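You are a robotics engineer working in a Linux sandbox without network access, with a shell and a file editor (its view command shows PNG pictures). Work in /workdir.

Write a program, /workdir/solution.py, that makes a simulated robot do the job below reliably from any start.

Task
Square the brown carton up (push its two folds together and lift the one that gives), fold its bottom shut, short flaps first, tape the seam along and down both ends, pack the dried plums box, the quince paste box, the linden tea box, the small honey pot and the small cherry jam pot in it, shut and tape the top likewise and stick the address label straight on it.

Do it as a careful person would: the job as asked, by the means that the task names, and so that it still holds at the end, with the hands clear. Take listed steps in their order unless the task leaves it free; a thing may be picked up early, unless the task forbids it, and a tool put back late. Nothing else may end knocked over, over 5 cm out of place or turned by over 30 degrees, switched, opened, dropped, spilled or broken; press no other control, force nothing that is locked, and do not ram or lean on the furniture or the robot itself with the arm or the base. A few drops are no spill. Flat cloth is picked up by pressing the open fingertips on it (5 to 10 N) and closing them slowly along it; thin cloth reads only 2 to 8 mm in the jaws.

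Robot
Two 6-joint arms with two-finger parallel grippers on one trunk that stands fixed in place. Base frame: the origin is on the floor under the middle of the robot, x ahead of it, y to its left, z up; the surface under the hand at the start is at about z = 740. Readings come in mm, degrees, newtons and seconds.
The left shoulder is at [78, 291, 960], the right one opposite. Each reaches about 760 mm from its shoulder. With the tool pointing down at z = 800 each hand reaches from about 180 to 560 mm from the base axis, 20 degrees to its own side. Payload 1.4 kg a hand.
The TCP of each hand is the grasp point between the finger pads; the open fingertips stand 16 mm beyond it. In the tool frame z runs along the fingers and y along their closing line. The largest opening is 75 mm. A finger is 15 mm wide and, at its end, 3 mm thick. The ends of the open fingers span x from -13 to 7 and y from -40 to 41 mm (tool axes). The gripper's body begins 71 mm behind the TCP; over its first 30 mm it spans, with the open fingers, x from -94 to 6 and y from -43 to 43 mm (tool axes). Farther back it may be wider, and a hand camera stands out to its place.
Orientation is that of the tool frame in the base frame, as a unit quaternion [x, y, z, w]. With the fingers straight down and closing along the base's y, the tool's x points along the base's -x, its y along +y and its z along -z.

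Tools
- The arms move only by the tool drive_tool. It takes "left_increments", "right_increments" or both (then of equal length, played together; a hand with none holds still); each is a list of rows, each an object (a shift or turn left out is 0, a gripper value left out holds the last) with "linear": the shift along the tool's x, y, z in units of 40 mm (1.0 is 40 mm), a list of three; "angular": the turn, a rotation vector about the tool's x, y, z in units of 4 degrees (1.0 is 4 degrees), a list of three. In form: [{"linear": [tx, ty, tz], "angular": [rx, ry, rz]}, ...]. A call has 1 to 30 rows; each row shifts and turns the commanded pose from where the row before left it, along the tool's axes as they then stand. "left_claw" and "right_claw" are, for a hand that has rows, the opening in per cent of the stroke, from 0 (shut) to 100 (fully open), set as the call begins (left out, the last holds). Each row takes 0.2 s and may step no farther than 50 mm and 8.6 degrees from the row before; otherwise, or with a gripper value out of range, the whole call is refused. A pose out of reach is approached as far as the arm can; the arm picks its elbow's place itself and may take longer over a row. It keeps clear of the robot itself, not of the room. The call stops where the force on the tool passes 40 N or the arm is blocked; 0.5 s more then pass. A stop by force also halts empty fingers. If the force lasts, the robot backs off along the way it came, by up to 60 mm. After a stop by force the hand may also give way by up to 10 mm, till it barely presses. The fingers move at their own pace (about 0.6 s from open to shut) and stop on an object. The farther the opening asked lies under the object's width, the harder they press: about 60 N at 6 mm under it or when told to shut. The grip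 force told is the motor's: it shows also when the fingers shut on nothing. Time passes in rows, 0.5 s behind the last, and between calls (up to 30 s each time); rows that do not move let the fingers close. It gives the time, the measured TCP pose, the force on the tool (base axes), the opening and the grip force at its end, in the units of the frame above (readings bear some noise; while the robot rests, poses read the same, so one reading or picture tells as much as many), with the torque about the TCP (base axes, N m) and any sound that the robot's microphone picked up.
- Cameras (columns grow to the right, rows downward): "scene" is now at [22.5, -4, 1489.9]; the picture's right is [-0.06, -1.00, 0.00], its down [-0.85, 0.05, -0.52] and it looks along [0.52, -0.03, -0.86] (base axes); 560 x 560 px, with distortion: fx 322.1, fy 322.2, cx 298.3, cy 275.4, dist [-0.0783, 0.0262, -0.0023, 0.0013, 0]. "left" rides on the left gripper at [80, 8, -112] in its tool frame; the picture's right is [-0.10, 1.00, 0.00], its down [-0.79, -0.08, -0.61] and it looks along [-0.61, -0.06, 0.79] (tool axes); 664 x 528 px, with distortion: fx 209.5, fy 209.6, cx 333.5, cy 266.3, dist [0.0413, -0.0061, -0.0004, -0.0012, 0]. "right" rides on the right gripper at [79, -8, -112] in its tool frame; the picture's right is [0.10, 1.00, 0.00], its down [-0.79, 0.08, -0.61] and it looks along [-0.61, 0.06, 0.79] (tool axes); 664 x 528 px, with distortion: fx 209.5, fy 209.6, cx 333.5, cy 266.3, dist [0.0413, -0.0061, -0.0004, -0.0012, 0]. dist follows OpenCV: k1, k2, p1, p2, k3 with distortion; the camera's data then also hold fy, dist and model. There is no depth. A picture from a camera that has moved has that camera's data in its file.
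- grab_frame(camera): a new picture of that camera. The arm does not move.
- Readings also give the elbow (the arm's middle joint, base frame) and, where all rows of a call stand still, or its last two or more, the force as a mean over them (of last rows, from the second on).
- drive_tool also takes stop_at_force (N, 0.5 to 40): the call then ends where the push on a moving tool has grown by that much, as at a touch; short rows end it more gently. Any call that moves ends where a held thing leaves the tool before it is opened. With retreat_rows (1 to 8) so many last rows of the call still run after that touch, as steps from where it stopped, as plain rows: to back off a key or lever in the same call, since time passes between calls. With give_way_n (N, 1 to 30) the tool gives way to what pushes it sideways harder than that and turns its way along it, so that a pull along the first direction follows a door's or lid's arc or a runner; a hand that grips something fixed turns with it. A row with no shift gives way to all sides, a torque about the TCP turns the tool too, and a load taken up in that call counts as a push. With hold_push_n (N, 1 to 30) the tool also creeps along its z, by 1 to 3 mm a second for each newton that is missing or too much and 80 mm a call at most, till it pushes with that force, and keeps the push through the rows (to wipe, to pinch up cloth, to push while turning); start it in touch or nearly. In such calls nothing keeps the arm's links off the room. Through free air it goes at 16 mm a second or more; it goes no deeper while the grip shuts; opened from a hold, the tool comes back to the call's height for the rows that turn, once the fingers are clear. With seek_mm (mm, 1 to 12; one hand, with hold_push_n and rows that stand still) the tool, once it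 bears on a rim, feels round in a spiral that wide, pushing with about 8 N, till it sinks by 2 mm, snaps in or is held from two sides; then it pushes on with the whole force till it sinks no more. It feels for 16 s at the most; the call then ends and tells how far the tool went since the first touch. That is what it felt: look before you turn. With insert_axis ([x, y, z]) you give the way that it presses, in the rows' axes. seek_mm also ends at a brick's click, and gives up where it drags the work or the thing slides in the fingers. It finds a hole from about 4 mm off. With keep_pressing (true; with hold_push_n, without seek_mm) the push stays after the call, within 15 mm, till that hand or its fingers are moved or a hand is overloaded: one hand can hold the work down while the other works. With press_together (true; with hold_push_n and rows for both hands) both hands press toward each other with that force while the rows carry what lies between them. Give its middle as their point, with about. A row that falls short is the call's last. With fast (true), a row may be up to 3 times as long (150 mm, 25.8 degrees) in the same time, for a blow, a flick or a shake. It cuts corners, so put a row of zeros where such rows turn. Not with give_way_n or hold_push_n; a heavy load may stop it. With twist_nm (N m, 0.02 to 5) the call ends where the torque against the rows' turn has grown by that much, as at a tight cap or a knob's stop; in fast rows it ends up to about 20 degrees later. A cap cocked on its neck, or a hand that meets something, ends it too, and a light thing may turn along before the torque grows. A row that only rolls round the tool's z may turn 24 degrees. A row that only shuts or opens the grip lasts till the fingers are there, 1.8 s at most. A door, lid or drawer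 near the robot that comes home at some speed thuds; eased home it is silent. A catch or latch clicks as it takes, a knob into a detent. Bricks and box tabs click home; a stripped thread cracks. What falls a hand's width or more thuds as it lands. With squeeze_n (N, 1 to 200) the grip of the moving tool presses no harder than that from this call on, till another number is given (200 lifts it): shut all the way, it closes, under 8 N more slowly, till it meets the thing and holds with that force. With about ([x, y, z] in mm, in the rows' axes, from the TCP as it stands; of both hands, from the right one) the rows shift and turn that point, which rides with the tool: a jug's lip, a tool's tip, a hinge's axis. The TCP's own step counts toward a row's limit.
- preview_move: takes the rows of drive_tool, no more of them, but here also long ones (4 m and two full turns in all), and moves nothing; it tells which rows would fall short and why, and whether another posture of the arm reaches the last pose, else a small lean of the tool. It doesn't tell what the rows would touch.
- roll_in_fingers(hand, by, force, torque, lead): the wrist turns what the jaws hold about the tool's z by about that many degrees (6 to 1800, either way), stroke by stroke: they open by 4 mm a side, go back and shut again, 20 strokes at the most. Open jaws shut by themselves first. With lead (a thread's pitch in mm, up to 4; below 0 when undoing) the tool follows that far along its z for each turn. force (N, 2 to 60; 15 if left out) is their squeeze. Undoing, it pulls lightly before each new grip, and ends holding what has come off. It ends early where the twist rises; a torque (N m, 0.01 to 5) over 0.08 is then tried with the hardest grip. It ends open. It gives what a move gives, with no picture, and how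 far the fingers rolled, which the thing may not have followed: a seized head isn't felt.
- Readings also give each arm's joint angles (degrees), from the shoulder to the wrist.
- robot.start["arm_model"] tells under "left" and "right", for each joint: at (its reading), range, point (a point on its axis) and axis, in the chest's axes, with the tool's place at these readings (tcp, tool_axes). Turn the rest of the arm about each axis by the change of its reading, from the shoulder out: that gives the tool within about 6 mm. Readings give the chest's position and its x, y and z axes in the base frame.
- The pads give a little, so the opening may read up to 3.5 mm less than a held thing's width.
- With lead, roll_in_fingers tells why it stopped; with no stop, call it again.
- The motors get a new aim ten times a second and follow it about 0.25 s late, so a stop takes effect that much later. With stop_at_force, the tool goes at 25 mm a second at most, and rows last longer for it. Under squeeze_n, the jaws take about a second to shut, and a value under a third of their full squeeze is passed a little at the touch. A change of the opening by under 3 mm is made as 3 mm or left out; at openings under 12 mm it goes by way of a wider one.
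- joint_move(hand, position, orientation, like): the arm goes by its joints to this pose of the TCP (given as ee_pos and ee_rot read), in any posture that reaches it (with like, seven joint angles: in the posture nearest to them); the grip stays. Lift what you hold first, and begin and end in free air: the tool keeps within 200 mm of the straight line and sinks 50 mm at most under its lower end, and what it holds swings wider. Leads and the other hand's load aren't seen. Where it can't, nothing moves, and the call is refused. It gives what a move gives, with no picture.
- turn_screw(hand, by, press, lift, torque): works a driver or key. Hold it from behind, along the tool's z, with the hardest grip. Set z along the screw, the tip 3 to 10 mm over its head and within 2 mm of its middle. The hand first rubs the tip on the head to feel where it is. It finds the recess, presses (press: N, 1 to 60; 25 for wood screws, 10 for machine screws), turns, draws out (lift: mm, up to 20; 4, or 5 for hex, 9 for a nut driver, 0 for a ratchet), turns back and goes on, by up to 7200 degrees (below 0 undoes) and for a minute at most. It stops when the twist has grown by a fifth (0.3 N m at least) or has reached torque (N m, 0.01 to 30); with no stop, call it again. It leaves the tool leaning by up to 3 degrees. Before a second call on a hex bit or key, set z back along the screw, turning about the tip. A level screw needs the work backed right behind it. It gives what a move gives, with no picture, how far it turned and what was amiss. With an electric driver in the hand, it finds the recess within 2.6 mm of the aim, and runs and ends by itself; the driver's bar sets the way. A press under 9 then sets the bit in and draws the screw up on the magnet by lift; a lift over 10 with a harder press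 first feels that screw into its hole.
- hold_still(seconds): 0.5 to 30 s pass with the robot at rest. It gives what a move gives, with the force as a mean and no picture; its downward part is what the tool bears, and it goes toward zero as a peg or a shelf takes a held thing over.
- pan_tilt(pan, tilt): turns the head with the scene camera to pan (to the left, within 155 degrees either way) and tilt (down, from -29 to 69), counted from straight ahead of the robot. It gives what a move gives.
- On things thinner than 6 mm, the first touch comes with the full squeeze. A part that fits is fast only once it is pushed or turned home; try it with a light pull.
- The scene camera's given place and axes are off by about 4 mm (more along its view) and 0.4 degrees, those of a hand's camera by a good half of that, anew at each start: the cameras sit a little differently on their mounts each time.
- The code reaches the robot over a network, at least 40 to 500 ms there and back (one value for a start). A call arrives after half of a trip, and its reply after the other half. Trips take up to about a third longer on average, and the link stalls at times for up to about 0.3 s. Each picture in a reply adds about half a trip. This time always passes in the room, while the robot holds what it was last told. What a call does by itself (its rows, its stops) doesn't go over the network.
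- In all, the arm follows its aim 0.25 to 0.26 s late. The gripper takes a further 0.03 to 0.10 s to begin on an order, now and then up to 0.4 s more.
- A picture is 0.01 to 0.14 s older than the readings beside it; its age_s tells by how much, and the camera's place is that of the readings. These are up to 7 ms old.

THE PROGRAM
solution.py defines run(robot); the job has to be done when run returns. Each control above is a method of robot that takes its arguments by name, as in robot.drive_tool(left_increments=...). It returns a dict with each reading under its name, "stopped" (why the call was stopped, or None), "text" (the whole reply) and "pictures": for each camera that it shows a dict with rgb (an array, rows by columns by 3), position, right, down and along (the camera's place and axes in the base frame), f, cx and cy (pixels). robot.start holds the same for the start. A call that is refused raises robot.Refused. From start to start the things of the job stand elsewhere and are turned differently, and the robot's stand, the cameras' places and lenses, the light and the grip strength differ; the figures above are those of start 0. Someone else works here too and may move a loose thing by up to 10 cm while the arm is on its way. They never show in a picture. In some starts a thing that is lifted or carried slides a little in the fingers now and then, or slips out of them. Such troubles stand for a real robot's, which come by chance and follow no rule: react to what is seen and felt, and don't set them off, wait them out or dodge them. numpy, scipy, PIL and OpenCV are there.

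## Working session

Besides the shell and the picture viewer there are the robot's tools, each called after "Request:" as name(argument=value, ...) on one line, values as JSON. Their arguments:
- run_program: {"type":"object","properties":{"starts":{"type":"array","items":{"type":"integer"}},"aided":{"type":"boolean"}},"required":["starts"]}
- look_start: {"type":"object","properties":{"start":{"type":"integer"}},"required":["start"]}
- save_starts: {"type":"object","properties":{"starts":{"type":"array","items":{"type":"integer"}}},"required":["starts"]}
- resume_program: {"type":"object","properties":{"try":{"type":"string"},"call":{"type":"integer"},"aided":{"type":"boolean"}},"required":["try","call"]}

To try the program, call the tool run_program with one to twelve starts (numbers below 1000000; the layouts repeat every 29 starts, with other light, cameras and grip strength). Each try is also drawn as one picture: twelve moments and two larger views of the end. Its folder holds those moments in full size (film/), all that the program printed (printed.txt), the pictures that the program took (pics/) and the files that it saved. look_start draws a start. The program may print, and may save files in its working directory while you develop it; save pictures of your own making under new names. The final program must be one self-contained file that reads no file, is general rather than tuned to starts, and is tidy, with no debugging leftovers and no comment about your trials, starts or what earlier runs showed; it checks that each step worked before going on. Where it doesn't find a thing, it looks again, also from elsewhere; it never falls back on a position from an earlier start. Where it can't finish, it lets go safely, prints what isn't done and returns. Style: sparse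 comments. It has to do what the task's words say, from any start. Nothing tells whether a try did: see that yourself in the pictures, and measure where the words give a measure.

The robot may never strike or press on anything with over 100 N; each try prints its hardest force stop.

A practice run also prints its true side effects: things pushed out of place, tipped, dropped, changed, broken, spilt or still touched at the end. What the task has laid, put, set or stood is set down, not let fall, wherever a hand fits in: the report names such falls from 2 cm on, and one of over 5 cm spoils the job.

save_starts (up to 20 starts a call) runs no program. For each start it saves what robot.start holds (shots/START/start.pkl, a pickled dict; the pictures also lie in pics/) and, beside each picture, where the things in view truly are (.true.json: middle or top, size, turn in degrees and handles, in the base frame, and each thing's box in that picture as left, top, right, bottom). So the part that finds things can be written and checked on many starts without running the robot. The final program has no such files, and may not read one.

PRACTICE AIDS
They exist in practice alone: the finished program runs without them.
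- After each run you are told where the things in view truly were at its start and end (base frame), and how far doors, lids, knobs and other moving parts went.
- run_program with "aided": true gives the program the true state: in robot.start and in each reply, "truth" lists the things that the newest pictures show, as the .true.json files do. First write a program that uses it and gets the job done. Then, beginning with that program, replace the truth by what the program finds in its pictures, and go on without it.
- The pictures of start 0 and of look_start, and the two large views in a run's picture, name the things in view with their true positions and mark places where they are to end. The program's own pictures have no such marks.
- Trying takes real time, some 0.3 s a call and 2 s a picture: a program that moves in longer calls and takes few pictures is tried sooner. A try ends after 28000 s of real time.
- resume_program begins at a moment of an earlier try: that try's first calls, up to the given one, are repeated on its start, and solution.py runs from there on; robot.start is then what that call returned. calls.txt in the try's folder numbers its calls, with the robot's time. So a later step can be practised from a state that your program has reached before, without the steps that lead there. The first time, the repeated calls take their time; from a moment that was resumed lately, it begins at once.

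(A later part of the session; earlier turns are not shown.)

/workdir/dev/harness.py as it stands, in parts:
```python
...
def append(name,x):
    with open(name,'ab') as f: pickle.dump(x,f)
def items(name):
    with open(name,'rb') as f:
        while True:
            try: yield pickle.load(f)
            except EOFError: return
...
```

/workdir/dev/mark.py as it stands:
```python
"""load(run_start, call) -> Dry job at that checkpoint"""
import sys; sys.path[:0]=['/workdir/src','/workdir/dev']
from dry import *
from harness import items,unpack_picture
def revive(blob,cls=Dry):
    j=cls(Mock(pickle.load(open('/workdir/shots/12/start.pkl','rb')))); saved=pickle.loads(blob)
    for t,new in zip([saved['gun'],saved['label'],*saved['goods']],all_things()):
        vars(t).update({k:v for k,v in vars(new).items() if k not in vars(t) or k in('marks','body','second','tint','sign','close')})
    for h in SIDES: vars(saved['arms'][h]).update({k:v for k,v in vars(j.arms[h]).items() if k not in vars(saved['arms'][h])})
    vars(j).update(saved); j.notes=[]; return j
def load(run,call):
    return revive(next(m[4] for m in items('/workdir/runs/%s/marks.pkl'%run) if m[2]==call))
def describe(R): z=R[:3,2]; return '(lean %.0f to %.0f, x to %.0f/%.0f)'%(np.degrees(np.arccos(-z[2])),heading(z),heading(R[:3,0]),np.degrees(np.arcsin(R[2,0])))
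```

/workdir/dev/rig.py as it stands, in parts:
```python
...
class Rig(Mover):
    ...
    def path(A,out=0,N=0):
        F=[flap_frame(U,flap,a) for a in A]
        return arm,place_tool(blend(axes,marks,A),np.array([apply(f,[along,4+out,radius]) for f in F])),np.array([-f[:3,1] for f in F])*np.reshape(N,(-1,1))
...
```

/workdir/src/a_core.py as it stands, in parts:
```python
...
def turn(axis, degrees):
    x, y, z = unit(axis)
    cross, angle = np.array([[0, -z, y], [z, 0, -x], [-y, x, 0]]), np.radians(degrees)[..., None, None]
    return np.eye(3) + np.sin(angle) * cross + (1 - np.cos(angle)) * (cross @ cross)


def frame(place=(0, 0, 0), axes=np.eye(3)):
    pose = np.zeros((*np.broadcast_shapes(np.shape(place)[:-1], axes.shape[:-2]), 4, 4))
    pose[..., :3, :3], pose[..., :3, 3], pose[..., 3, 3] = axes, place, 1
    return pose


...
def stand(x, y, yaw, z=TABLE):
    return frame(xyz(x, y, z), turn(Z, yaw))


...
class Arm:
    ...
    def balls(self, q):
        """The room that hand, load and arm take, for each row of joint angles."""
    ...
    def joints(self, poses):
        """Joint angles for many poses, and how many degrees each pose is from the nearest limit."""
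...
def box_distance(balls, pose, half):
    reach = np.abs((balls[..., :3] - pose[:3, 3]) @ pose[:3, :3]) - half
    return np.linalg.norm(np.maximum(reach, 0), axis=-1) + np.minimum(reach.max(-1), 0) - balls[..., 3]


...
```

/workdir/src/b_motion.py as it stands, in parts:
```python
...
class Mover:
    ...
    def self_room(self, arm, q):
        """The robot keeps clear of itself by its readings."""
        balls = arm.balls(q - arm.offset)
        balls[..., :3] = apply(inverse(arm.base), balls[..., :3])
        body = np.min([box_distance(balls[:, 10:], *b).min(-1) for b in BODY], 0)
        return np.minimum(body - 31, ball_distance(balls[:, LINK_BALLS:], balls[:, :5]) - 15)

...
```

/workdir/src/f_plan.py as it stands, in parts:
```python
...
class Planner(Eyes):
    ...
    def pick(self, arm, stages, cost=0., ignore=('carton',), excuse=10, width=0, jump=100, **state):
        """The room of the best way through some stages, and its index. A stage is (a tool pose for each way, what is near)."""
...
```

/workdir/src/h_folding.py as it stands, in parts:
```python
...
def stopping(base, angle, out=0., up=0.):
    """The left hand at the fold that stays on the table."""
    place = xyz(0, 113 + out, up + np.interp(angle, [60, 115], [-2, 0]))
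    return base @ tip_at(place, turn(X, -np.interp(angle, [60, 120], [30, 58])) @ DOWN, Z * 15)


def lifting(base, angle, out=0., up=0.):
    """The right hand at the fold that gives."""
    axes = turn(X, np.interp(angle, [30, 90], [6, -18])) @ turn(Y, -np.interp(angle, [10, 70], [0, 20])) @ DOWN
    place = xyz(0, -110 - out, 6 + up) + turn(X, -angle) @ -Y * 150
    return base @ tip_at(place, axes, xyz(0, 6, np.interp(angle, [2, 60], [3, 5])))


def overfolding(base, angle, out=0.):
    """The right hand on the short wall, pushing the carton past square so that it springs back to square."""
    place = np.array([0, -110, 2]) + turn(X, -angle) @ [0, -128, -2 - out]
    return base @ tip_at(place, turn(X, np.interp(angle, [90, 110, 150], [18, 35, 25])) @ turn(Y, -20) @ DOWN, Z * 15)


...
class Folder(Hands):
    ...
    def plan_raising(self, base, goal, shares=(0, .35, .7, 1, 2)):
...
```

```bash
cd /workdir; sed -n 1,200p runs/097_start6/log.txt | awk '$1>=190 && $1<=300 || /TEXT/' | cut -c1-210; grep -c "MARK.*square the carton up" runs/09[37]*/log.txt | tr '\n' ' '
```

```text
  193   288   grip left 50.9
  194   290       l take_up:93<set_aside:64<attempt:247 [579. 430. 764.] err [ -4.  -2. -14.  -1.   1.   0.] lag 27
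  195   292       l take_up:94<set_aside:64<attempt:247 [578. 430. 793.] err [ -4.  -2. -15.  -1.   1.   0.] lag 29
  195   292   put quince paste box [470. 440.  60.]
  204   306 MARK 5 move the quince paste box out of the way
  207   310   see quince paste box [470.7 440.   41.9] err [-1.3  2.  -1.1]
  208   312 MARK 6 move the linden tea box out of the way
  209   312   see linden tea box [689.9 184.2 124.3] err [-1.1  0.2  0.3]
  210   314 MARK 7 move the honey pot out of the way
  211   314   see honey pot [ 375.7 -482.5   -0.1] err [-2.3  0.5  0. ]
  212   315 MARK 8 move the dried plums box out of the way
  213   315   see dried plums box [393.9 351.6   0.8] err [-2.1  1.6  0.8]
  214   317 MARK 9 move the cherry jam pot out of the way
  215   317   see cherry jam pot [ 376.3 -572.2    0.4] err [-1.7  0.8  0. ]
  216   318 MARK 10 move the quince paste box out of the way
  217   318   see quince paste box [470.7 440.   41.9] err [-1.3  2.  -1.1]
  218   320 MARK 11 move the linden tea box out of the way
  219   320   see linden tea box [689.9 184.4 124.5] err [-1.1  0.4  0.5]
   TEXT 228 stopped in row 10 (left hand): the force on the tool passed its limit at 40 N (the readings are from after the stop); the commanded pose is now the me
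  228   338 TROUBLE Trouble('stopped in row 10 (left hand): the force on the tool passed its limit at 40 N (the readings are from after the stop); the commanded pose is now the measured one') resume:71<drive:63
  231   338    truth snap tube 2 [463.   12.4 820.5] x [-12.7 -99.2   0.7] z [ 99.2 -12.7   0.5]
  238   351 MARK 11 move the linden tea box out of the way
  239   351   see linden tea box [690.6 184.1 124. ] err [-1.4  1.1 -1. ]
  250   375   drag [690.6 184.1 124. ] [675.6 124.1 124. ]
  251   376 MARK 11 move the linden tea box out of the way
  254   382   see linden tea box [678.  120.4 121.8] err [-1.   0.4 -1.2]
  260   394 TROUBLE Trouble('the linden tea box is not where it was') confirm:217<reach:55<take_up:87<set_aside:64<attempt:247
  263   394    truth snap tube 2 [463.   12.4 820.5] x [-12.7 -99.2   0.7] z [ 99.2 -12.7   0.5]
  270   408 MARK 11 move the linden tea box out of the way
  271   408   see linden tea box [677.6 120.6 121.6] err [-1.4  0.6 -1.4]
  278   420   confirm linden tea box moved [0.2 2.7 1.2] err [-1.2  3.3 -0.2]
  286   432   grip left 55.3
  288   436       l take_up:94<set_aside:64<attempt:247 [671. 125. 800.] err [ -3.   1. -16.   0.   1.  -0.] lag 28
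  288   436   put linden tea box [410. 515. 180.]
   TEXT 290 heard: thud stopped in row 13 (left hand): the held thing left the tool; the commanded pose is now the measured one
  290   441 TROUBLE Trouble('stopped in row 13 (left hand): the held thing left the tool; the commanded pose is now the measured one') resume:71<drive:63<travel:119<come:128<put_down:107<set_aside:65<attempt:24
  293   441    truth snap tube 2 [462.5   8.5 819.5] x [-14.3 -98.9  -4.3] z [ 99.  -14.3  -0.2]
  300   453 MARK 11 move the linden tea box out of the way
runs/093_start0/log.txt:2 runs/093_start1/log.txt:2 runs/093_start13/log.txt:0 runs/093_start2/log.txt:0 runs/093_start23/log.txt:2 runs/093_start24/log.txt:2 runs/093_start25/log.txt:2 runs/093_start26/log.txt:0 runs/093_start27/log.txt:2 runs/093_start28/log.txt:2 runs/093_start3/log.txt:0 runs/093_start5/log.txt:2 runs/097_start10/log.txt:2 runs/097_start11/log.txt:5 runs/097_start14/log.txt:2 runs/097_start15/log.txt:2 runs/097_start16/log.txt:2 runs/097_start17/log.txt:2 runs/097_start18/log.txt:2 runs/097_start4/log.txt:7 runs/097_start6/log.txt:2 runs/097_start7/log.txt:2 runs/097_start8/log.txt:2 runs/097_start9/log.txt:2 
```

```bash
cd /workdir; awk '$1>=200 || /TEXT/' runs/097_start11/log.txt | cut -c1-210 | head -24; awk '($1>=590 && $1<=660) || /TEXT 6/' runs/097_start7/log.txt | cut -c1-260
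```

```text
  204   296 MARK 12 move the tape gun out of the way
  208   303   see tape gun [ 559.9 -517.6   39.5] err None
  209   305 MARK 13 square the carton up
  210   305   tube [404.1   2.3  95.1] 2 expected [404.    2.   95.3]
   TEXT 226 right hand out of reach, approached as far as the arm can: row 18 (row 18: the arm would meet the robot's body; short by 5.0 mm and 0.0 degrees)
  226   341 TROUBLE Trouble('an arm fell short of its path') resume:71<drive:63<push:91<drag:156<lay_out:86<square_up:94<attempt:247
  229   341    truth snap tube 2 [401.5 -45.1 820.5] x [ 31.  -95.1   0.1] z [95.1 31.   1.2]
  241   363 MARK 13 square the carton up
  246   371 TROUBLE Trouble('the carton is not in view') seek:110<locate:239<see_tube:244<square_up:91<attempt:247
  249   371    truth snap 
  251   377 MARK 13 square the carton up
  257   385 TROUBLE Trouble('the carton is not in view') seek:110<locate:239<see_tube:244<square_up:91<attempt:247
  260   385    truth snap 
  262   391 MARK 13 square the carton up
  268   400 TROUBLE Trouble('the carton is not in view') seek:110<locate:239<see_tube:244<square_up:91<attempt:247
  271   400    truth snap 
  273   406 MARK 13 square the carton up
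  279   415 TROUBLE Trouble('the carton is not in view') seek:110<locate:239<see_tube:244<square_up:91<attempt:247
  282   415    truth snap 
  282   415 END GAVE UP at square the carton up
  596  1133      (17,1,64)R (31,1,65)R (47,-1,65)R (63,0,64)R (84,2,64)R (103,3,65)R
  597  1134      (103,1,66)
  597  1134   felt [ 0.  -0.   3.2]
  608  1152      (101,3,75)
  611  1157      (123,-2,67) (136,-4,53) (129,-1,42)
  616  1161      (130,-3,43) (129,-2,41) (125,-1,41) (123,-0,41) (122,0,41)R
  621  1167      (122,1,39) (122,3,27)R (123,4,24) (122,3,14) (122,3,9)
  623  1170      (123,3,8) (125,2,7)
  625  1172      (140,0,9) (154,-1,10)
  630  1185   tape (np.float64(5.0), np.float64(-62.0)) True 14 False
  630  1185   put tape gun [ 275. -460.   20.]
   TEXT 632 heard: snap stopped in row 23 (right hand): the arm was blocked; the commanded pose is now the measured one
  632  1194 TROUBLE Trouble('stopped in row 23 (right hand): the arm was blocked; the commanded pose is now the measured one') resume:71<drive:63<travel:119<come:128<put_down:107<tape_up:199<attempt:247
  635  1194    truth snap [451.0, -131.0] 132 bb=90 lb=90
   TEXT 636 stopped in row 4 (right hand): the arm was blocked; the commanded pose is now the measured one
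  636  1197   put tape gun [ 282.9 -456.1   20.7]
  639  1207       r put_down:107<empty:223<let_go:237<attempt:251 [ 327. -432.  800.] err [28. 19. -9.  2. -5. -1.] lag 36
  650  1226 MARK 18 tape the bottom
  651  1226   box [ 451.2 -132.8  132.5] [90, 90, 90, 90] expected [ 450.8 -131.7  132.8] [90, 90, 90, 90]
  651  1226    truth  [451.0, -131.0] 132 
  651  1226   cover 1.00 offset [2.3 1.1 0.3]
  652  1228 MARK 19 turn the carton over
  653  1228   box [ 450.8 -133.2  133.1] [90, 90, 90, 90] expected [ 451.2 -132.8  132.5] [90, 90, 90, 90]
  653  1228    truth  [451.0, -131.0] 132 
```

```bash
cd /workdir; ls runs/097_start7/pics | awk -F_ '$1>660 && $1<690' | grep png | tr '\n' ' '; ls runs/097_start11/pics | tail -12 | grep png | tr '\n' ' '; cat dev/mont.py | cut -c1-200; awk '($1>=1080 && $1<=1112) || /TEXT 10/' runs/097_start10/log.txt | cut -c1-200
```

```text
682_left.png 683_right.png 684_scene.png 309_scene.png 311_scene.png 313_scene.png 314_left.png 315_right.png 316_scene.png import sys
from PIL import Image, ImageDraw
def mont(files,out,cols=3,crop=None,scale=1.0):
    ims=[Image.open(f).convert('RGB') for f in files]
    if crop: ims=[i.crop(crop) for i in ims]
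    if scale!=1: ims=[i.resize((int(i.width*scale),int(i.height*scale)),Image.LANCZOS) for i in ims]
    w=max(i.width for i in ims);h=max(i.height for i in ims);cols=min(cols,len(ims))
    W=Image.new('RGB',(w*cols,h*((len(ims)+cols-1)//cols)))
    for k,(i,f) in enumerate(zip(ims,files)):
        ImageDraw.Draw(i).text((3,3),f.split('/')[-1][:-4],fill=(255,255,0))
        W.paste(i,((k%cols)*w,(k//cols)*h))
    W.save(out)
if __name__=='__main__':
    import argparse
    a=argparse.ArgumentParser();a.add_argument('f',nargs='+');a.add_argument('-c',type=int,default=3);a.add_argument('-s',type=float,default=1);a.add_argument('-b');a.add_argument('-o',default='/workd
    a=a.parse_args();mont(a.f,a.o,a.c,tuple(map(int,a.b.split(','))) if a.b else None,a.s)
 1081  2206      (119,2,9) (120,2,9)
 1083  2209      (137,3,8) (152,3,9)
 1088  2222   tape (np.float64(5.0), np.float64(-62.0)) True 15 False
 1088  2222   put tape gun [ 545. -550.   40.]
   TEXT 1091 heard: snap stopped in row 25 (right hand): the arm was blocked; the commanded pose is now the measured one
 1091  2233 TROUBLE Trouble('stopped in row 25 (right hand): the arm was blocked; the commanded pose is now the measured one') resume:71<drive:63<travel:119<come:128<put_down:107<tape_up:199<attempt:2
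 1094  2233    truth snap [ 503.5 -166.6  131.3] z 792.0 skew 0 [90.0, None, 90.2, 90.3]
 1095  2237   put tape gun [ 542.6 -548.7   39.9]
 1097  2243       r put_down:107<empty:223<let_go:237<attempt:251 [ 593. -520.  816.] err [31. 13. 12.  1. -5. -1.] lag 24
 1111  2267 MARK 28 tape the top
 1112  2267   box [ 503.3 -167.7  131.4] [90, 90, 90, 90] expected [ 502.8 -167.3  131.5] [90, 90, 90, 90]
 1112  2267    truth  
 1112  2267   cover 1.00 offset [ 0.8  0.4 -0. ]
```

```bash
cd /workdir; f=$(ls runs/097_start10/pics/*_left.png | sed -n 'p' | awk -F/ '{split($NF,a,"_"); if (a[1]>1130 && a[1]<1200) print a[1]}' | tr '\n' ' '); echo $f; ls runs/097_start10/pics | grep png | awk -F_ '$1>1130 && $1<1200' | tr '\n' ' '; python3 dev/mont.py runs/097_start7/pics/684_scene.png runs/097_start7/pics/683_right.png runs/097_start11/pics/316_scene.png -c 3 -s 0.9
```

```text
1145 1198
1145_left.png 1146_right.png 1147_scene.png 1165_scene.png 1167_scene.png 1189_scene.png 1198_left.png 
```

View /workdir/dev/m.png

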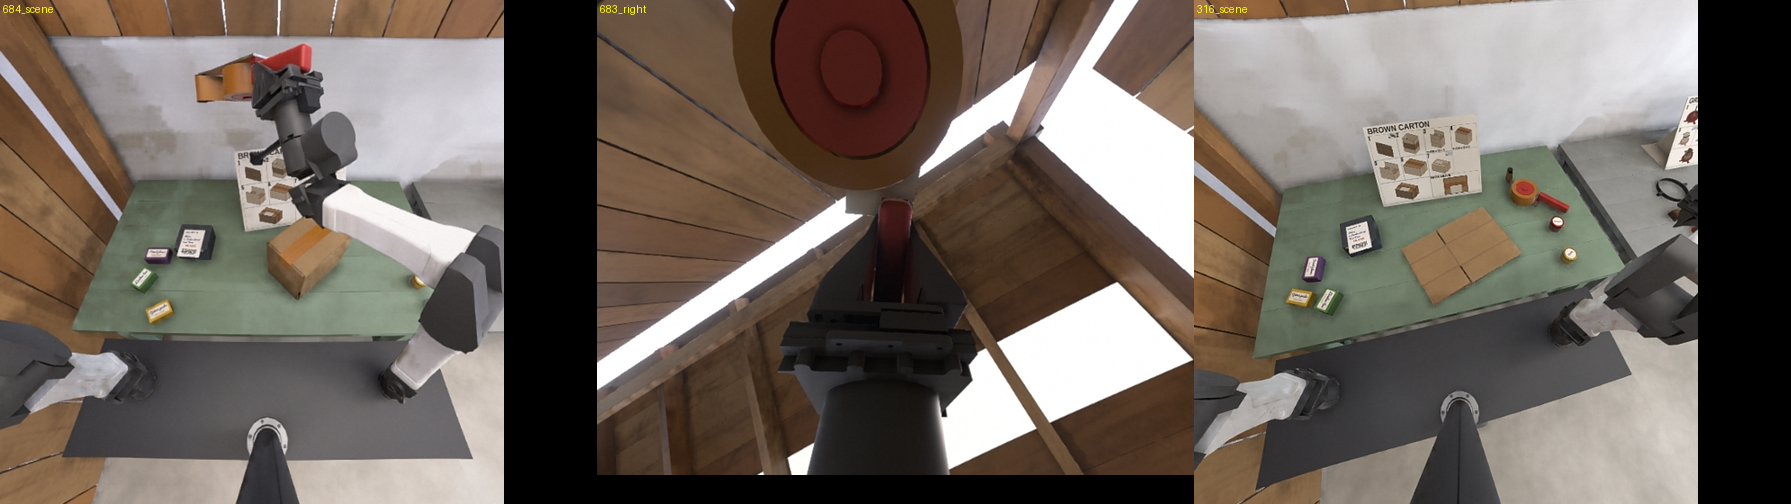

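```bash
cd /workdir; f(){ awk -v a=$2 -v b=$3 '($1>=a && $1<=b) || ($1=="TEXT" && $2>=a && $2<=b)' runs/097_start$1/log.txt | grep -v TROUBLE | cut -c1-150; echo; }; f 7 700 760; f 7 845 890; f 18 125 165; f 17 140 175; f 6 300 325
```

```text
  702  1338   box [391.1  26.9  66.4] [0, 0, 0, 0] expected [390.  30.  68.] [0, 0, 0, 0]
  702  1338    truth  [394.0, 28.0] 67 
  703  1340 MARK 20 pack the dried plums box
  704  1340   box [391.1  26.9  66.4] [0, 0, 0, 0] expected [391.1  26.9  66.4] [0, 0, 0, 0]
  704  1340    truth  [394.0, 28.0] 67 
  704  1340   ready room 13
  704  1340   see dried plums box [484.3 406.3  88.8] err [-0.7  1.3 -1.2]
  712  1350   confirm dried plums box moved [0.4 2.9 1.3] err [-0.2  4.2  0. ]
  719  1362   grip left 51.3
   TEXT 723 stopped in row 6 (left hand): the held thing left the tool; the commanded pose is now the measured one
  726  1370    truth snap [394.0, 28.0] 67 bt=1 bw=91 fb=90 ft=-0 lb=90 lt=1 lw=89
  733  1381 MARK 20 pack the dried plums box
  734  1381   box [391.1  26.9  66.4] [0, 0, 0, 0] expected [391.1  26.9  66.4] [0, 0, 0, 0]
  734  1381    truth  [394.0, 28.0] 67 
  734  1381   ready room 13
  734  1381   see dried plums box [515.9 373.5  81.2] err [-1.1 -0.5 -0.8]
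  741  1395   confirm dried plums box moved [1.3 1.2 0.4] err [ 0.2  0.7 -0.5]
  747  1405   grip left 51.3

  849  1583   confirm cherry jam pot moved [ 2.3 -5.3  0.1] err [-2.8 -3.1  0. ]
  857  1596   grip right 51.0
   TEXT 859 stopped in row 5 (right hand): the held thing left the tool; the commanded pose is now the measured one
  862  1599    truth snap [393.0, 28.0] 67 
  869  1611 MARK 23 pack the cherry jam pot
  870  1611   box [391.1  27.4  66.4] [0, 0, 0, 0] expected [390.6  26.7  66.6] [0, 0, 0, 0]
  870  1611    truth  [393.0, 28.0] 67 
  870  1611   ready room 12
  870  1611   see cherry jam pot [ 282.  -550.     0.1] err [-5.  2.  0.]
  879  1622   confirm cherry jam pot moved [ 4.7 -3.   0.1] err [-0.3 -0.9  0. ]
  883  1630   grip right 51.6

  129   207   confirm dried plums box moved [2.7 1.3 0.3] err [ 1.1  1.8 -0.6]
  135   217   grip left 53.7
  137   221       l take_up:94<set_aside:64<attempt:247 [618.  44. 796.] err [ -8.   1. -19.   1.   2.  -0.] lag 37
  137   221   put dried plums box [380. 380. 150.]
   TEXT 139 stopped in row 6 (left hand): the held thing left the tool; the commanded pose is now the measured one
  142   224    truth snap tube 2 [428.8  61.6 820.4] x [ 17.9 -98.4   0.6] z [98.4 17.9  0.6]
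  149   237 MARK 5 move the dried plums box out of the way
  150   237   see dried plums box [625.3  93.4 131.6] err [-1.7  0.4 -0.4]
  157   249   confirm dried plums box moved [2.2 1.3 0.2] err [ 0.6  1.7 -0.2]
  162   257   grip left 57.4
  164   261       l take_up:94<set_aside:64<attempt:247 [619. 100. 796.] err [ -5.   3. -19.   1.   2.   0.] lag 35
  164   261   put dried plums box [350. 395. 150.]

  140   192   confirm dried plums box moved [4.4 0.7 1.1] err [2.7 1.  0.6]
  148   203   grip left 56.2
  150   207       l take_up:94<set_aside:64<attempt:247 [594.  50. 797.] err [ -8.   1. -20.   1.   2.  -1.] lag 35
  150   207   put dried plums box [ 290.  365. -120.]
   TEXT 152 heard: thud stopped in row 10 (left hand): the held thing left the tool; the commanded pose is now the measured one
  155   210    truth snap tube 2 [358.1  65.9 820.5] x [ 26.2 -96.5   0.4] z [96.5 26.2  0.9]
  162   221 MARK 6 move the dried plums box out of the way
  163   221   see dried plums box [596.4 135.3 164.6] err [-1.6  0.3  0.6]
  164   223 MARK 7 move the cherry jam pot out of the way
  165   223   see cherry jam pot [ 348.4 -517.4   -0.1] err [-2.6 -0.4  0. ]
  166   224 MARK 8 move the quince paste box out of the way
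  167   224   see quince paste box [376.1 346.4  60.5] err [-0.9 -0.6  0.5]
  168   226 MARK 9 move the honey pot out of the way
  169   226   see honey pot [ 448.7 -452.4   -0. ] err [-2.3 -0.4  0. ]
  170   227 MARK 10 move the linden tea box out of the way
  171   227   see linden tea box [483.9 449.3  16.1] err [-2.1  0.3  1.1]
  172   229 MARK 11 move the dried plums box out of the way
  173   229   see dried plums box [596.3 135.3 164.4] err [-1.7  0.3  0.4]

  300   453 MARK 11 move the linden tea box out of the way
  301   453   see linden tea box [689.2 357.3   5.4] err [-2.8  1.3  1.4]
  312   468   confirm linden tea box moved [-0.9  3.  -1.1] err [-3.7  4.3  0.3]
  314   472       l reach:58<take_up:87<set_aside:64<attempt:247 [695. 364. 793.] err [11.  2. 19. -0. -3.  0.] lag 37
  315   473       l reach:59<take_up:87<set_aside:64<attempt:247 [695. 362. 791.] err [11.  0. 18. -0. -3. -0.] lag 59
  316   474       l reach:59<take_up:87<set_aside:64<attempt:247 [675. 360. 754.] err [ -9.  -2. -19.   1.   2.  -0.] lag 30
  317   475       l reach:59<take_up:87<set_aside:64<attempt:247 [676. 361. 756.] err [ -9.  -0. -17.   0.   2.  -0.] lag 3
  320   480   grip left 55.3
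  321   482       l take_up:93<set_aside:64<attempt:247 [681. 361. 773.] err [ -3.  -1. -15.  -0.   2.   0.] lag 21
  322   484       l take_up:94<set_aside:64<attempt:247 [677. 360. 795.] err [ -8.  -2. -23.  -0.   3.   0.] lag 29
  322   484   put linden tea box [395. 485.  60.]
```

```bash
cd /workdir; f(){ awk -v a=$2 -v b=$3 '($1>=a && $1<=b) || ($1=="TEXT" && $2>=a && $2<=b)' runs/097_start$1/log.txt | cut -c1-${4:-150}; echo; }; f 15 425 790 170 | grep -v -E "truth  |see tape|grip" 
```

```text
  425   760   box [ 474.8 -122.2  132.5] [86, 86, 43, 48] expected [ 476.9 -121.3  132.7] [86, 86, 48, 48]
  425   760   ready room 11
  434   777   confirm tape gun moved [ 0.9 -0.4 -0.1] err [-0.9 -3.  -0.2]
  445   791   gun in hand [ 7.1  0.2 -1.2 -0.3  3.3  0.4] roller [  8.6   1.6 -13. ]
  461   820   gun in hand [ 9.7  0.3 -1.6 -0.3  4.6  0.2] roller [ 11.5   1.3 -18.1]
  470   830      (-133,-4,10) (-128,1,4) (-125,-0,5)R (-126,-0,4)
  470   830   felt [-3.1  0.   0. ]
  474   835      (-126,2,19) (-126,4,24) (-125,3,33) (-125,3,36)
  475   837      (-131,-3,49)
  476   838      (-135,-7,63)
  476   838 TROUBLE Trouble('the right hand cannot reach along its path') push:88<roll:123<round_edge:131<lay_tape:157<tape_up:198<attempt:247
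  479   838    truth snap [475.0, -122.0] 132 bb=90 bw=90 fb=90 lb=90 lt=1 lw=90 rb=90
  480   840       l let_go:233<attempt:251 [427. -74. 944.] err [-1. -3. 14. -1. -1. -1.] lag 26
  484   849   put tape gun [ 295.  -332.5  -80.2]
   TEXT 487 heard: snap
  495   876 MARK 18 tape the bottom
  496   876   box [485.9 -93.5 119.6] [90, 90, 51, 90] expected [ 474.8 -122.2  132.5] [90, 90, 90, 90]
  496   876   carry [485.9 -93.5 119.6] [ 490. -135.  132.]
  520   916   box [ 487.8 -139.2  131.5] [90, 90, 51, 52] expected [ 490. -135.  132.] [90, 90, 51, 52]
  520   916   ready room 11
  529   932   confirm tape gun moved [ 0.7 -0.6 -0.2] err [-0.8 -2.9 -0.6]
  538   944   gun in hand [ 6.   0.2  0.9 -0.2 -1.6  0.5] roller [5.4 2.1 6.6]
  555   974   gun in hand [ 6.   0.2  0.9 -0.2 -1.6  0.5] roller [5.4 2.2 6.6]
  564   985      (-130,-2,5) (-128,-1,6) (-126,-1,6)R (-126,-1,6)
  564   985   felt [-3.4  0.   0. ]
  568   990      (-126,2,19) (-126,2,24)R (-126,2,30) (-126,1,44)
  569   991      (-132,0,45)
  572   995      (-136,-4,60) (-120,0,64) (-106,0,67)
  577  1000      (-106,-1,66) (-106,-1,66) (-106,-0,65) (-105,1,63)R (-104,2,62)
  582  1007      (-95,4,62)R (-71,2,62)R (-47,2,62)R (-27,2,62)R (-8,3,62)R
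  592  1026      (16,5,62)R (29,3,63) (45,1,63)R (62,-0,64)R (81,1,64)R (100,3,64)R
  593  1027      (100,1,65)
  593  1027   felt [0.  0.  2.1]
   TEXT 604 left hand out of reach, approached as far as the arm can: row 3 (row 3: the arm would meet the other arm; short by 20.0 mm and 3.0 degrees)
  604  1044 TROUBLE Trouble('an arm fell short of its path') resume:71<drive:63<push:91<lean_on:71<lay_tape:169<tape_up:198<attempt:247
  607  1044    truth snap [487.0, -139.0] 131 bb=90 bt=1 bw=90 fb=90 lb=90 lt=1 lw=90
  608  1046       l let_go:233<attempt:251 [492. -58. 951.] err [ 4. -4. 21. -3. -2. -0.] lag 23
  610  1049       l release:67<empty:225<let_go:237<attempt:251 [501. -14. 980.] err [ 6. -4. 28. -5. -3.  0.] lag 18
  612  1056       l park:115<let_go:240<attempt:251 [ 206.  541. 1077.] err [  4.  10. -30.  -5.  -4.  -0.] lag 34
  613  1057   put tape gun [ 291.8 -338.5  -74.6]
   TEXT 616 heard: snap
  627  1086 MARK 18 tape the bottom
  628  1086   box [ 487.5 -139.6  131.8] [90, 90, 90, 90] expected [ 487.8 -139.2  131.5] [90, 90, 90, 90]
  628  1086   cover 0.84 offset [ 1.3 -0.3 -1.2]
  628  1086   ready room 10
  636  1101   confirm tape gun moved [ 1.2 -0.2  0.1] err [-0.4 -1.8 -0.3]
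  645  1113   gun in hand [ 6.8  0.3  1.1 -0.3 -1.1  0.6] roller [6.5 2.5 5.1]
  652  1128       l lay_tape:145<tape_up:198<attempt:247 [418. -67. 924.] err [-15.  12.  -6.   3.   3.  -0.] lag 115
  660  1140   gun in hand [ 6.8  0.4  0.9 -0.1 -1.1  0.5] roller [6.5 2.3 4.8]
  668  1150      (-129,3,4) (-128,2,4) (-126,1,4)R (-126,1,4)
  668  1150   felt [-3.4  0.   0. ]
  672  1155      (-126,-1,19)R (-126,1,24) (-126,2,35)R (-126,2,41)
  673  1156      (-131,-2,48)
  676  1160      (-132,-3,59) (-121,0,61) (-104,1,68)
  681  1164      (-106,0,67) (-106,-0,66) (-106,-0,63)R (-105,0,63) (-106,1,62)
  686  1171      (-94,2,62)R (-71,3,62)R (-46,2,62)R (-27,3,62)R (-11,2,62)R
  696  1191      (16,4,62)R (30,2,63) (44,1,64)R (62,2,63)R (81,3,64)R (99,4,64)R
  697  1192      (100,0,66)
  697  1192   felt [0.  0.  3.1]
   TEXT 704 left hand out of reach, approached as far as the arm can: row 3 (row 3: the arm would meet the other arm; short by 21.0 mm and 3.0 degrees)
  704  1204 TROUBLE Trouble('an arm fell short of its path') resume:71<drive:63<push:91<lean_on:71<lay_tape:169<tape_up:198<attempt:247
  707  1204    truth snap [489.0, -141.0] 131 bb=90 bt=1 bw=90 fb=90 lb=90 lt=1 lw=90
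  708  1207       l let_go:233<attempt:251 [494. -54. 947.] err [ 1. -2. 19. -4. -1. -1.] lag 19
  710  1210       l release:67<empty:225<let_go:237<attempt:251 [502.  -7. 979.] err [ 4.  1. 26. -5. -2. -1.] lag 14
  712  1217       l park:115<let_go:240<attempt:251 [ 209.  546. 1072.] err [  7.  15. -35.  -6.  -3.  -1.] lag 42
  713  1218   put tape gun [ 293.2 -344.1  -73.3]
   TEXT 716 heard: snap
  727  1245 MARK 18 tape the bottom
  728  1245   box [ 489.3 -142.   131.9] [90, 90, 90, 90] expected [ 487.5 -139.6  131.8] [90, 90, 90, 90]
  728  1245   cover 0.79 offset [ 1.3 -0.4 -2.2]
  728  1245   ready room 11
  736  1260   confirm tape gun moved [ 1.4  0.1 -0.1] err [-1.2 -2.2  0.1]
  746  1273   gun in hand [-7.  -0.7 -3.8 -1.   9.2 -0.2] roller [ -5.   -1.2 -36.7]
  755  1290       l lay_tape:145<tape_up:198<attempt:247 [426. -76. 931.] err [-17.  15.   1.   2.   2.  -0.] lag 100
  763  1301   gun in hand [-6.2 -0.  -6.2 -1.   8.6 -0. ] roller [ -4.1   0.2 -36.9]
  763  1301 TROUBLE Trouble('the tape gun has slipped in the fingers') inspect_gun:105<lay_tape:151<tape_up:198<attempt:247
  766  1301    truth snap [492.0, -139.0] 132 bb=90 bw=90 fb=90 lb=90 lt=1 lw=90 rb=90
  771  1313   put tape gun [ 295.4 -350.8  -73.9]
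  782  1338 MARK 18 tape the bottom
  783  1338   box [ 496.6 -146.3  132.3] [90, 90, 90, 90] expected [ 489.3 -142.   131.9] [90, 90, 90, 90]
  783  1338   cover 0.79 offset [-0.  -1.5 -3. ]
```

```bash
cd /workdir; for f in runs/09[3-7]*/log.txt; do grep -A7 "  drag" $f | grep -E "  drag|  tube|  box|  see " | awk -v f=$(echo $f | cut -d/ -f2) '/drag/{d=$0; next} d{print f, substr(d,14), substr($0,14,95); d=""}'; done | sed -E 's/ +/ /g; s/_start/s/; s/\[(86|90), [0-9, ]+\]//g' | cut -c1-170
```

```text
093s0 drag [438.2 -49.7 0.1] [ 405. -115. 12.] tube [385.6 -42.9 13.5] 2 expected [389.4 -41.6 12. ]
093s0 drag [ 432.5 -139.2 132.7] [440. 0. 130.] box [426.4 -8.9 127.7]  expected [440. 0. 130.] 
093s1 drag [482.7 50.3 -32.9] [450. -70. 12.] tube [439.3 15.5 12.2] 2 expected [434.4 3.4 12. ]
093s23 drag [466.9 -62.5 5.5] [ 465. -190. 6.] tube [ 458.2 -116. 6.1] 2 expected [ 457.2 -115.4 6. ]
093s23 drag [ 490.7 -138.4 133.2] [440. 0. 130.] box [440.9 -2.4 129.5]  expected [440. 0. 130.] 
093s24 drag [456.5 40.1 -16.2] [450. -70. -0.] tube [446.8 9.8 1.6] 2 expected [450. 5. -0.]
093s25 drag [363.9 -16.3 21.9] [ 420. -115. 12.] tube [406.3 -35.9 9.6] 2 expected [404.4 -41.6 12. ]
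093s27 drag [438.2 -94. 2.6] [ 405. -115. 12.] tube [392.6 -41.3 13.9] 2 expected [389.4 -41.6 12. ]
093s27 drag [470.3 -96.1 138.6] [440. 0. 130.] box [431. -7.6 127.1]  expected [440. 0. 130.] 
093s28 drag [440.2 -1.9 30.7] [ 420. -115. 12.] tube [415.3 -35.1 10. ] 2 expected [404.4 -41.6 12. ]
093s28 drag [ 474.8 -147.6 134.4] [440. 0. 130.] box [440. -3.2 130.8]  expected [440. 0. 130.] 
093s3 drag [560.7 395.9 107.6] [575.7 410.9 107.6] see quince paste box [565.8 401.1 106.7] err [-5.2 -0.9 -0.3]
093s5 drag [493.5 -27.1 -1.5] [ 450. -115. 12.] tube [432.6 -39.3 14.2] 2 expected [434.4 -41.6 12. ]
093s5 drag [ 472. -138.4 139.1] [470. 0. 118.] box [467.4 0.7 116.6]  expected [470. 0. 118.] 
096s28 drag [ 489. -137. 131.8] [450. -60. 120.] box [457.2 -70.7 121.6]  expected [450. -60. 120.] 
097s10 drag [ 457.2 -113.4 18.5] [ 405. -175. -12.] tube [ 430.9 -102. -16.3] 2 expected [ 420.6 -101.6 -12. ]
097s10 drag [ 484.1 -137.3 137. ] [465. -90. 112.] box [462.5 -94.6 113.5]  expected [465. -90. 112.] 
097s10 drag [ 502. -167.1 131.5] [450. -60. 120.] box [454.9 -66.2 120.8]  expected [450. -60. 120.] 
097s14 drag [468.1 5.8 2.3] [450. -40. 6.] tube [442.7 36.2 5.6] 2 expected [442.2 34.6 6. ]
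097s15 drag [489.9 82.3 12.6] [420. -70. 12.] tube [411.1 3.2 13. ] 2 expected [404.4 3.4 12. ]
097s15 drag [ 496.6 -146.3 132.3] [ 460. -150. 132.] box [ 470. -151.6 131.6]  expected [ 460. -150. 132.] 
097s15 drag [ 470.2 -151.8 131.6] [480. -45. 118.] box [477.5 -44.9 115.2]  expected [480. -45. 118.] 
097s15 drag [ 500.3 -139.5 137.6] [435. 0. 114.] box [438.8 -8.1 114.6]  expected [435. 0. 114.] 
097s16 drag [514. -0.6 12.3] [450. -70. 0.] tube [454.7 5.3 0.3] 2 expected [450. 5. 0.]
097s17 drag [596.3 135.3 164.4] [596.3 120.3 164.4] see dried plums box [596. 135.3 164.5] err [-2. 0.3 0.5]
097s17 drag [596. 135.3 164.5] [596. 120.3 164.5] see dried plums box [596.2 135.1 164.4] err [-1.8 1.1 0.4]
097s17 drag [596.2 135.1 164.4] [596.2 120.1 164.4] see dried plums box [596.7 134.6 164.7] err [-1.3 0.6 0.7]
097s17 drag [377. -7.1 15.1] [ 420. -145. 12.] tube [408.8 -68.3 10.6] 2 expected [404.4 -71.6 12. ]
097s17 drag [ 422.6 -142. 10.6] [ 420. -190. -6.] tube [ 434.2 -114.8 -9.4] 2 expected [ 427.8 -115.4 -6. ]
097s18 drag [442.1 -12.9 10.2] [ 420. -115. 12.] tube [401.8 -41.2 12.7] 2 expected [404.4 -41.6 12. ]
097s4 drag [341.8 300.4 90.4] [311.8 300.4 90.4] see dried plums box [324.6 297.8 91.5] err [-1.4 -0.2 -0.5]
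097s4 drag [324.6 297.8 91.5] [309.6 297.8 91.5] see dried plums box [324.4 297.8 91.5] err [-0.6 -0.2 -0.5]
097s4 drag [324.4 297.8 91.5] [309.4 297.8 91.5] see dried plums box [323.5 297.8 91.3] err [-0.5 -0.2 -0.7]
097s4 drag [323.5 297.8 91.3] [308.5 297.8 91.3] see dried plums box [322.6 297.9 91.6] err [-0.4 -0.1 -0.4]
097s4 drag [394.6 20.9 29.8] [ 420. -100. -12.] tube [441.8 -20. -16. ] 2 expected [435.6 -26.6 -12. ]
097s4 drag [421.1 -92.1 -16. ] [ 420. -100. -12.] tube [430.1 -22.9 -9.8] 2 expected [435.6 -26.6 -12. ]
097s4 drag [417.4 -96.8 -9.8] [ 420. -100. -12.] tube [439.3 -29. -14.9] 2 expected [435.6 -26.6 -12. ]
097s4 drag [ 419.9 -101.5 -14.9] [ 420. -100. -12.] tube [432.4 -24.4 -10.2] 2 expected [435.6 -26.6 -12. ]
097s4 drag [419.1 -98.2 -10.2] [ 420. -100. -12.] tube [439. -29.5 -14.3] 2 expected [435.6 -26.6 -12. ]
097s6 drag [690.6 184.1 124. ] [675.6 124.1 124. ] see linden tea box [678. 120.4 121.8] err [-1. 0.4 -1.2]
097s6 drag [451.9 -62.6 -7.3] [ 420. -115. 12.] tube [400.9 -38.8 16.7] 2 expected [404.4 -41.6 12. ]
097s7 drag [340.4 -5.4 -6.8] [ 405. -100. 12.] tube [391.2 -36.1 13.6] 2 expected [389.4 -26.6 12. ]
097s7 drag [ 408.8 -109. 13.6] [ 420. -130. 12.] tube [410.8 -63.2 9.5] 2 expected [404.4 -56.6 12. ]
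097s7 drag [ 450.8 -133.2 133.1] [405. 30. 130.] box [403.3 28.5 130.1]  expected [405. 30. 130.] 
097s7 drag [ 479.9 -161.5 138.4] [465. -15. 126.] box [470.8 -20. 128. ]  expected [465. -15. 126.] 
097s8 drag [513.7 41.9 -27.1] [ 495. -100. 6.] tube [496.4 -17.9 6.5] 2 expected [487.2 -25.4 6. ]
097s8 drag [504.9 -92.5 6.5] [ 495. -100. 6.] tube [493.8 -21.9 5.6] 2 expected [487.2 -25.4 6. ]
097s9 drag [435.1 -33.9 1. ] [ 420. -115. 12.] tube [397.9 -46.5 15.5] 2 expected [404.4 -41.6 12. ]
097s9 drag [ 439.1 -104.7 139.5] [420. -15. 124.] box [418.9 -16.1 124.6]  expected [420. -15. 124.] 
```

```bash
cd /workdir; export OMP_NUM_THREADS=1 OPENBLAS_NUM_THREADS=1; cat > /tmp/a.py <<'E'
import sys; sys.path[:0]=['/workdir/src','/workdir/dev']
from mark import *
j=load('097_start4',260)
def parts(base):
    angles = 2, 30, 60, 90
    out=[]
    for tilt in (0,15,30):
        T=lambda p: p@frame(Z*15)@frame(axes=turn(Y,tilt))@frame(-Z*15)
        left = [(T(stopping(base, *key)), []) for key in ((2, 6, 40), (2,), (128,), (110, 12, 4), (110, 22, 45))]
        out.append(j.pick(j.left,left,width=0)[0])
    right = [(lifting(base, 2, 12, 40), [])] + [(lifting(base, a), []) for a in angles] + [(overfolding(base, a), []) for a in (90, 128)]
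    return '%3.0f %3.0f %3.0f R%3.0f S%3.0f'%(*out,j.pick(j.right,right,width=0)[0],j.plan_raising(base, base @ stand(-20, 0, 90, 0), [0, .5])[0])
for yaw in (-12,0,12):
  for x in (390,420,450):
    print('%3d'%yaw,x,' | '.join(parts(stand(x,y,yaw)@LOWER_WALL) for y in (-160,-130,-100,-70,-40)))
b=stand(420,-100,0)@LOWER_WALL
print(describe(stopping(b,2)),describe(stopping(b,2)@frame(axes=turn(Y,15))),describe(lifting(b,2)),describe(lifting(b,90)))
for a in (2,30,60,90): print(j.right.joints(lifting(b,a)),j.self_room(j.right,j.right.joints(lifting(b,a))[0]))
for a in (90,128): print(j.right.joints(overfolding(b,a)))
E
python3 /tmp/a.py
```

```text
-12 390  13 -15 -41 R-27 S 11 |  13 -13 -44 R-11 S 11 |   1 -18 -47 R  8 S 11 | -15 -23 -50 R 14 S 11 | -29 -29 -52 R 14 S 10
-12 420  13 -17 -42 R-11 S 11 |  13 -22 -45 R -3 S 11 |   6 -27 -48 R 14 S 11 | -19 -31 -51 R 14 S 11 | -29 -35 -53 R 13 S 11
-12 450  -7 -18 -43 R-18 S 11 | -13 -23 -46 R  1 S 11 | -19 -27 -49 R 14 S 11 | -24 -32 -51 R 14 S 11 | -29 -36 -53 R  6 S 11
  0 390  13  -1  -5 R-11 S 11 |   5  -1  -6 R  3 S 11 | -11  -9 -10 R 14 S 11 | -26 -24 -14 R 14 S 11 | -34 -38 -18 R 14 S 11
  0 420  13  -1 -27 R-18 S 11 |   6  -1 -32 R  4 S 11 | -10  -9 -36 R 14 S 11 | -25 -24 -41 R 14 S 11 | -32 -38 -44 R 14 S 11
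  0 450  13  -1 -28 R-18 S 11 |   7  -1 -33 R  3 S 11 |  -9  -5 -37 R 14 S 11 | -23 -19 -41 R 14 S 11 | -32 -21 -45 R 14 S 11
 12 390  13  -1 -17 R -9 S -8 |  13  -1 -17 R 11 S -6 |   1 -15 -20 R 14 S -5 | -13 -25 -37 R 14 S -2 | -32 -39 -47 R 14 S -1
 12 420  13  -1 -17 R -7 S 11 |   3  -1 -17 R 10 S 11 | -13 -14 -18 R 14 S 11 | -29 -25 -28 R 14 S 11 | -38 -38 -41 R 14 S 11
 12 450  13  -1 -17 R 14 S 11 |   4  -1 -17 R 14 S 11 | -12 -12 -17 R 14 S 11 | -28 -24 -27 R 14 S 11 | -37 -38 -41 R 14 S 11
(lean 30 to -90, x to 180/0) (lean 33 to -118, x to 172/13) (lean 6 to 90, x to 180/0) (lean 27 to -40, x to -174/-19)
(array([-1.7, 49.3, 90. , 41.4, 84.3, -1.6]), np.float64(27.3647164354815)) [144.5]
(array([ 1.1, 35.3, 95.7, 42.7, 84.4,  1.8]), np.float64(29.63551120404932)) [130.]
(array([14.9, 24.9, 98. , 42.8, 99.9, 12.8]), np.float64(30.564541115287852)) [134.6]
(array([ 30. ,  32.7,  82.8,  55.5, 115. ,  24.8]), np.float64(24.485245669357823)) [140.9]
(array([ 15.9,  20.8, 106.4,  28.8,  79.4,  21.5]), np.float64(33.91369562770019))
(array([ 21.9,  26.6, 109.8,  12.7,  71.7,  32.7]), np.float64(35.27992802499507))
```

```bash
cd /workdir; export OMP_NUM_THREADS=1 OPENBLAS_NUM_THREADS=1; sed -i 's/for tilt in (0,15,30)/for tilt in (0,-15,-30)/' /tmp/a.py; python3 /tmp/a.py | head -9; cat >> /tmp/a.py <<'E'
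for t in (0,-15,-30):
  for a in (2,128):
    p=stopping(b,a)@frame(Z*15)@frame(axes=turn(Y,t))@frame(-Z*15); q,r=j.left.joints(p); j.left.width=0; B=j.left.balls(q)[0]
    print(t,a,q,r.round(),{n:(round(d.min()),d.argmin()) for n,bl in j.blocks.items() if bl and n!='carton' for d in [np.min([box_distance(B,*x) for x in bl],0)] if d.min()<40})
E
python3 /tmp/a.py | tail -6
```

```text
-12 390  13  11   7 R-27 S 11 |  13   9   1 R-11 S 11 |   1  -6 -13 R  8 S 11 | -15 -21 -28 R 14 S 11 | -29 -30 -37 R 14 S 10
-12 420  13  11   7 R-11 S 11 |  13  10   2 R -3 S 11 |   6  -5 -12 R 14 S 11 | -19 -20 -27 R 14 S 11 | -29 -28 -36 R 13 S 11
-12 450  -7  11   7 R-18 S 11 | -13  11   3 R  1 S 11 | -19  -4 -11 R 14 S 11 | -24 -18 -25 R 14 S 11 | -29 -31 -34 R  6 S 11
  0 390  13  11   7 R-11 S 11 |   5   5   7 R  3 S 11 | -11 -11   7 R 14 S 11 | -26 -26 -13 R 14 S 11 | -34 -40 -38 R 14 S 11
  0 420  13  11   7 R-18 S 11 |   6   5   7 R  4 S 11 | -10 -11  -5 R 14 S 11 | -25 -26 -25 R 14 S 11 | -32 -40 -40 R 14 S 11
  0 450  13  11   7 R-18 S 11 |   7   5   4 R  3 S 11 |  -9 -10 -12 R 14 S 11 | -23 -26 -27 R 14 S 11 | -32 -39 -39 R 14 S 11
 12 390  13  11   1 R -9 S -8 |  13  11  -4 R 11 S -6 |   1  11  -7 R 14 S -5 | -13  -3  -7 R 14 S -2 | -32 -10  -3 R 14 S -1
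 12 420  13  11   7 R -7 S 11 |   3  11   7 R 10 S 11 | -13  11   6 R 14 S 11 | -29 -10  -4 R 14 S 11 | -38 -35 -15 R 14 S 11
 12 450  13  11   7 R 14 S 11 |   4  11   7 R 14 S 11 | -12  -5   7 R 14 S 11 | -28 -25 -12 R 14 S 11 | -37 -38 -36 R 14 S 11
0 2 [16.1 50.7 94.6 26.5 61.  18.6] 29.0 {'table': (-3, np.int64(60))}
0 128 [ 7.6 57.6 99.1 12.1 32.7 14.5] 27.0 {'table': (-2, np.int64(60)), 'address label': (-10, np.int64(19))}
-15 2 [ 17.8  40.8 115.5  -0.6  67.4  27.2] 37.0 {'table': (-4, np.int64(60))}
-15 128 [  8.   50.9 121.1 -27.1  39.1  34.1] 33.0 {'table': (-2, np.int64(60)), 'address label': (-11, np.int64(19))}
-30 2 [ 21.   36.6 131.7 -27.   76.7  34.3] 42.0 {'table': (-5, np.int64(60))}
-30 128 [ 10.4  51.7 135.7 -60.2  50.8  48. ] 27.0 {'table': (-3, np.int64(60)), 'address label': (-5, np.int64(19))}
```

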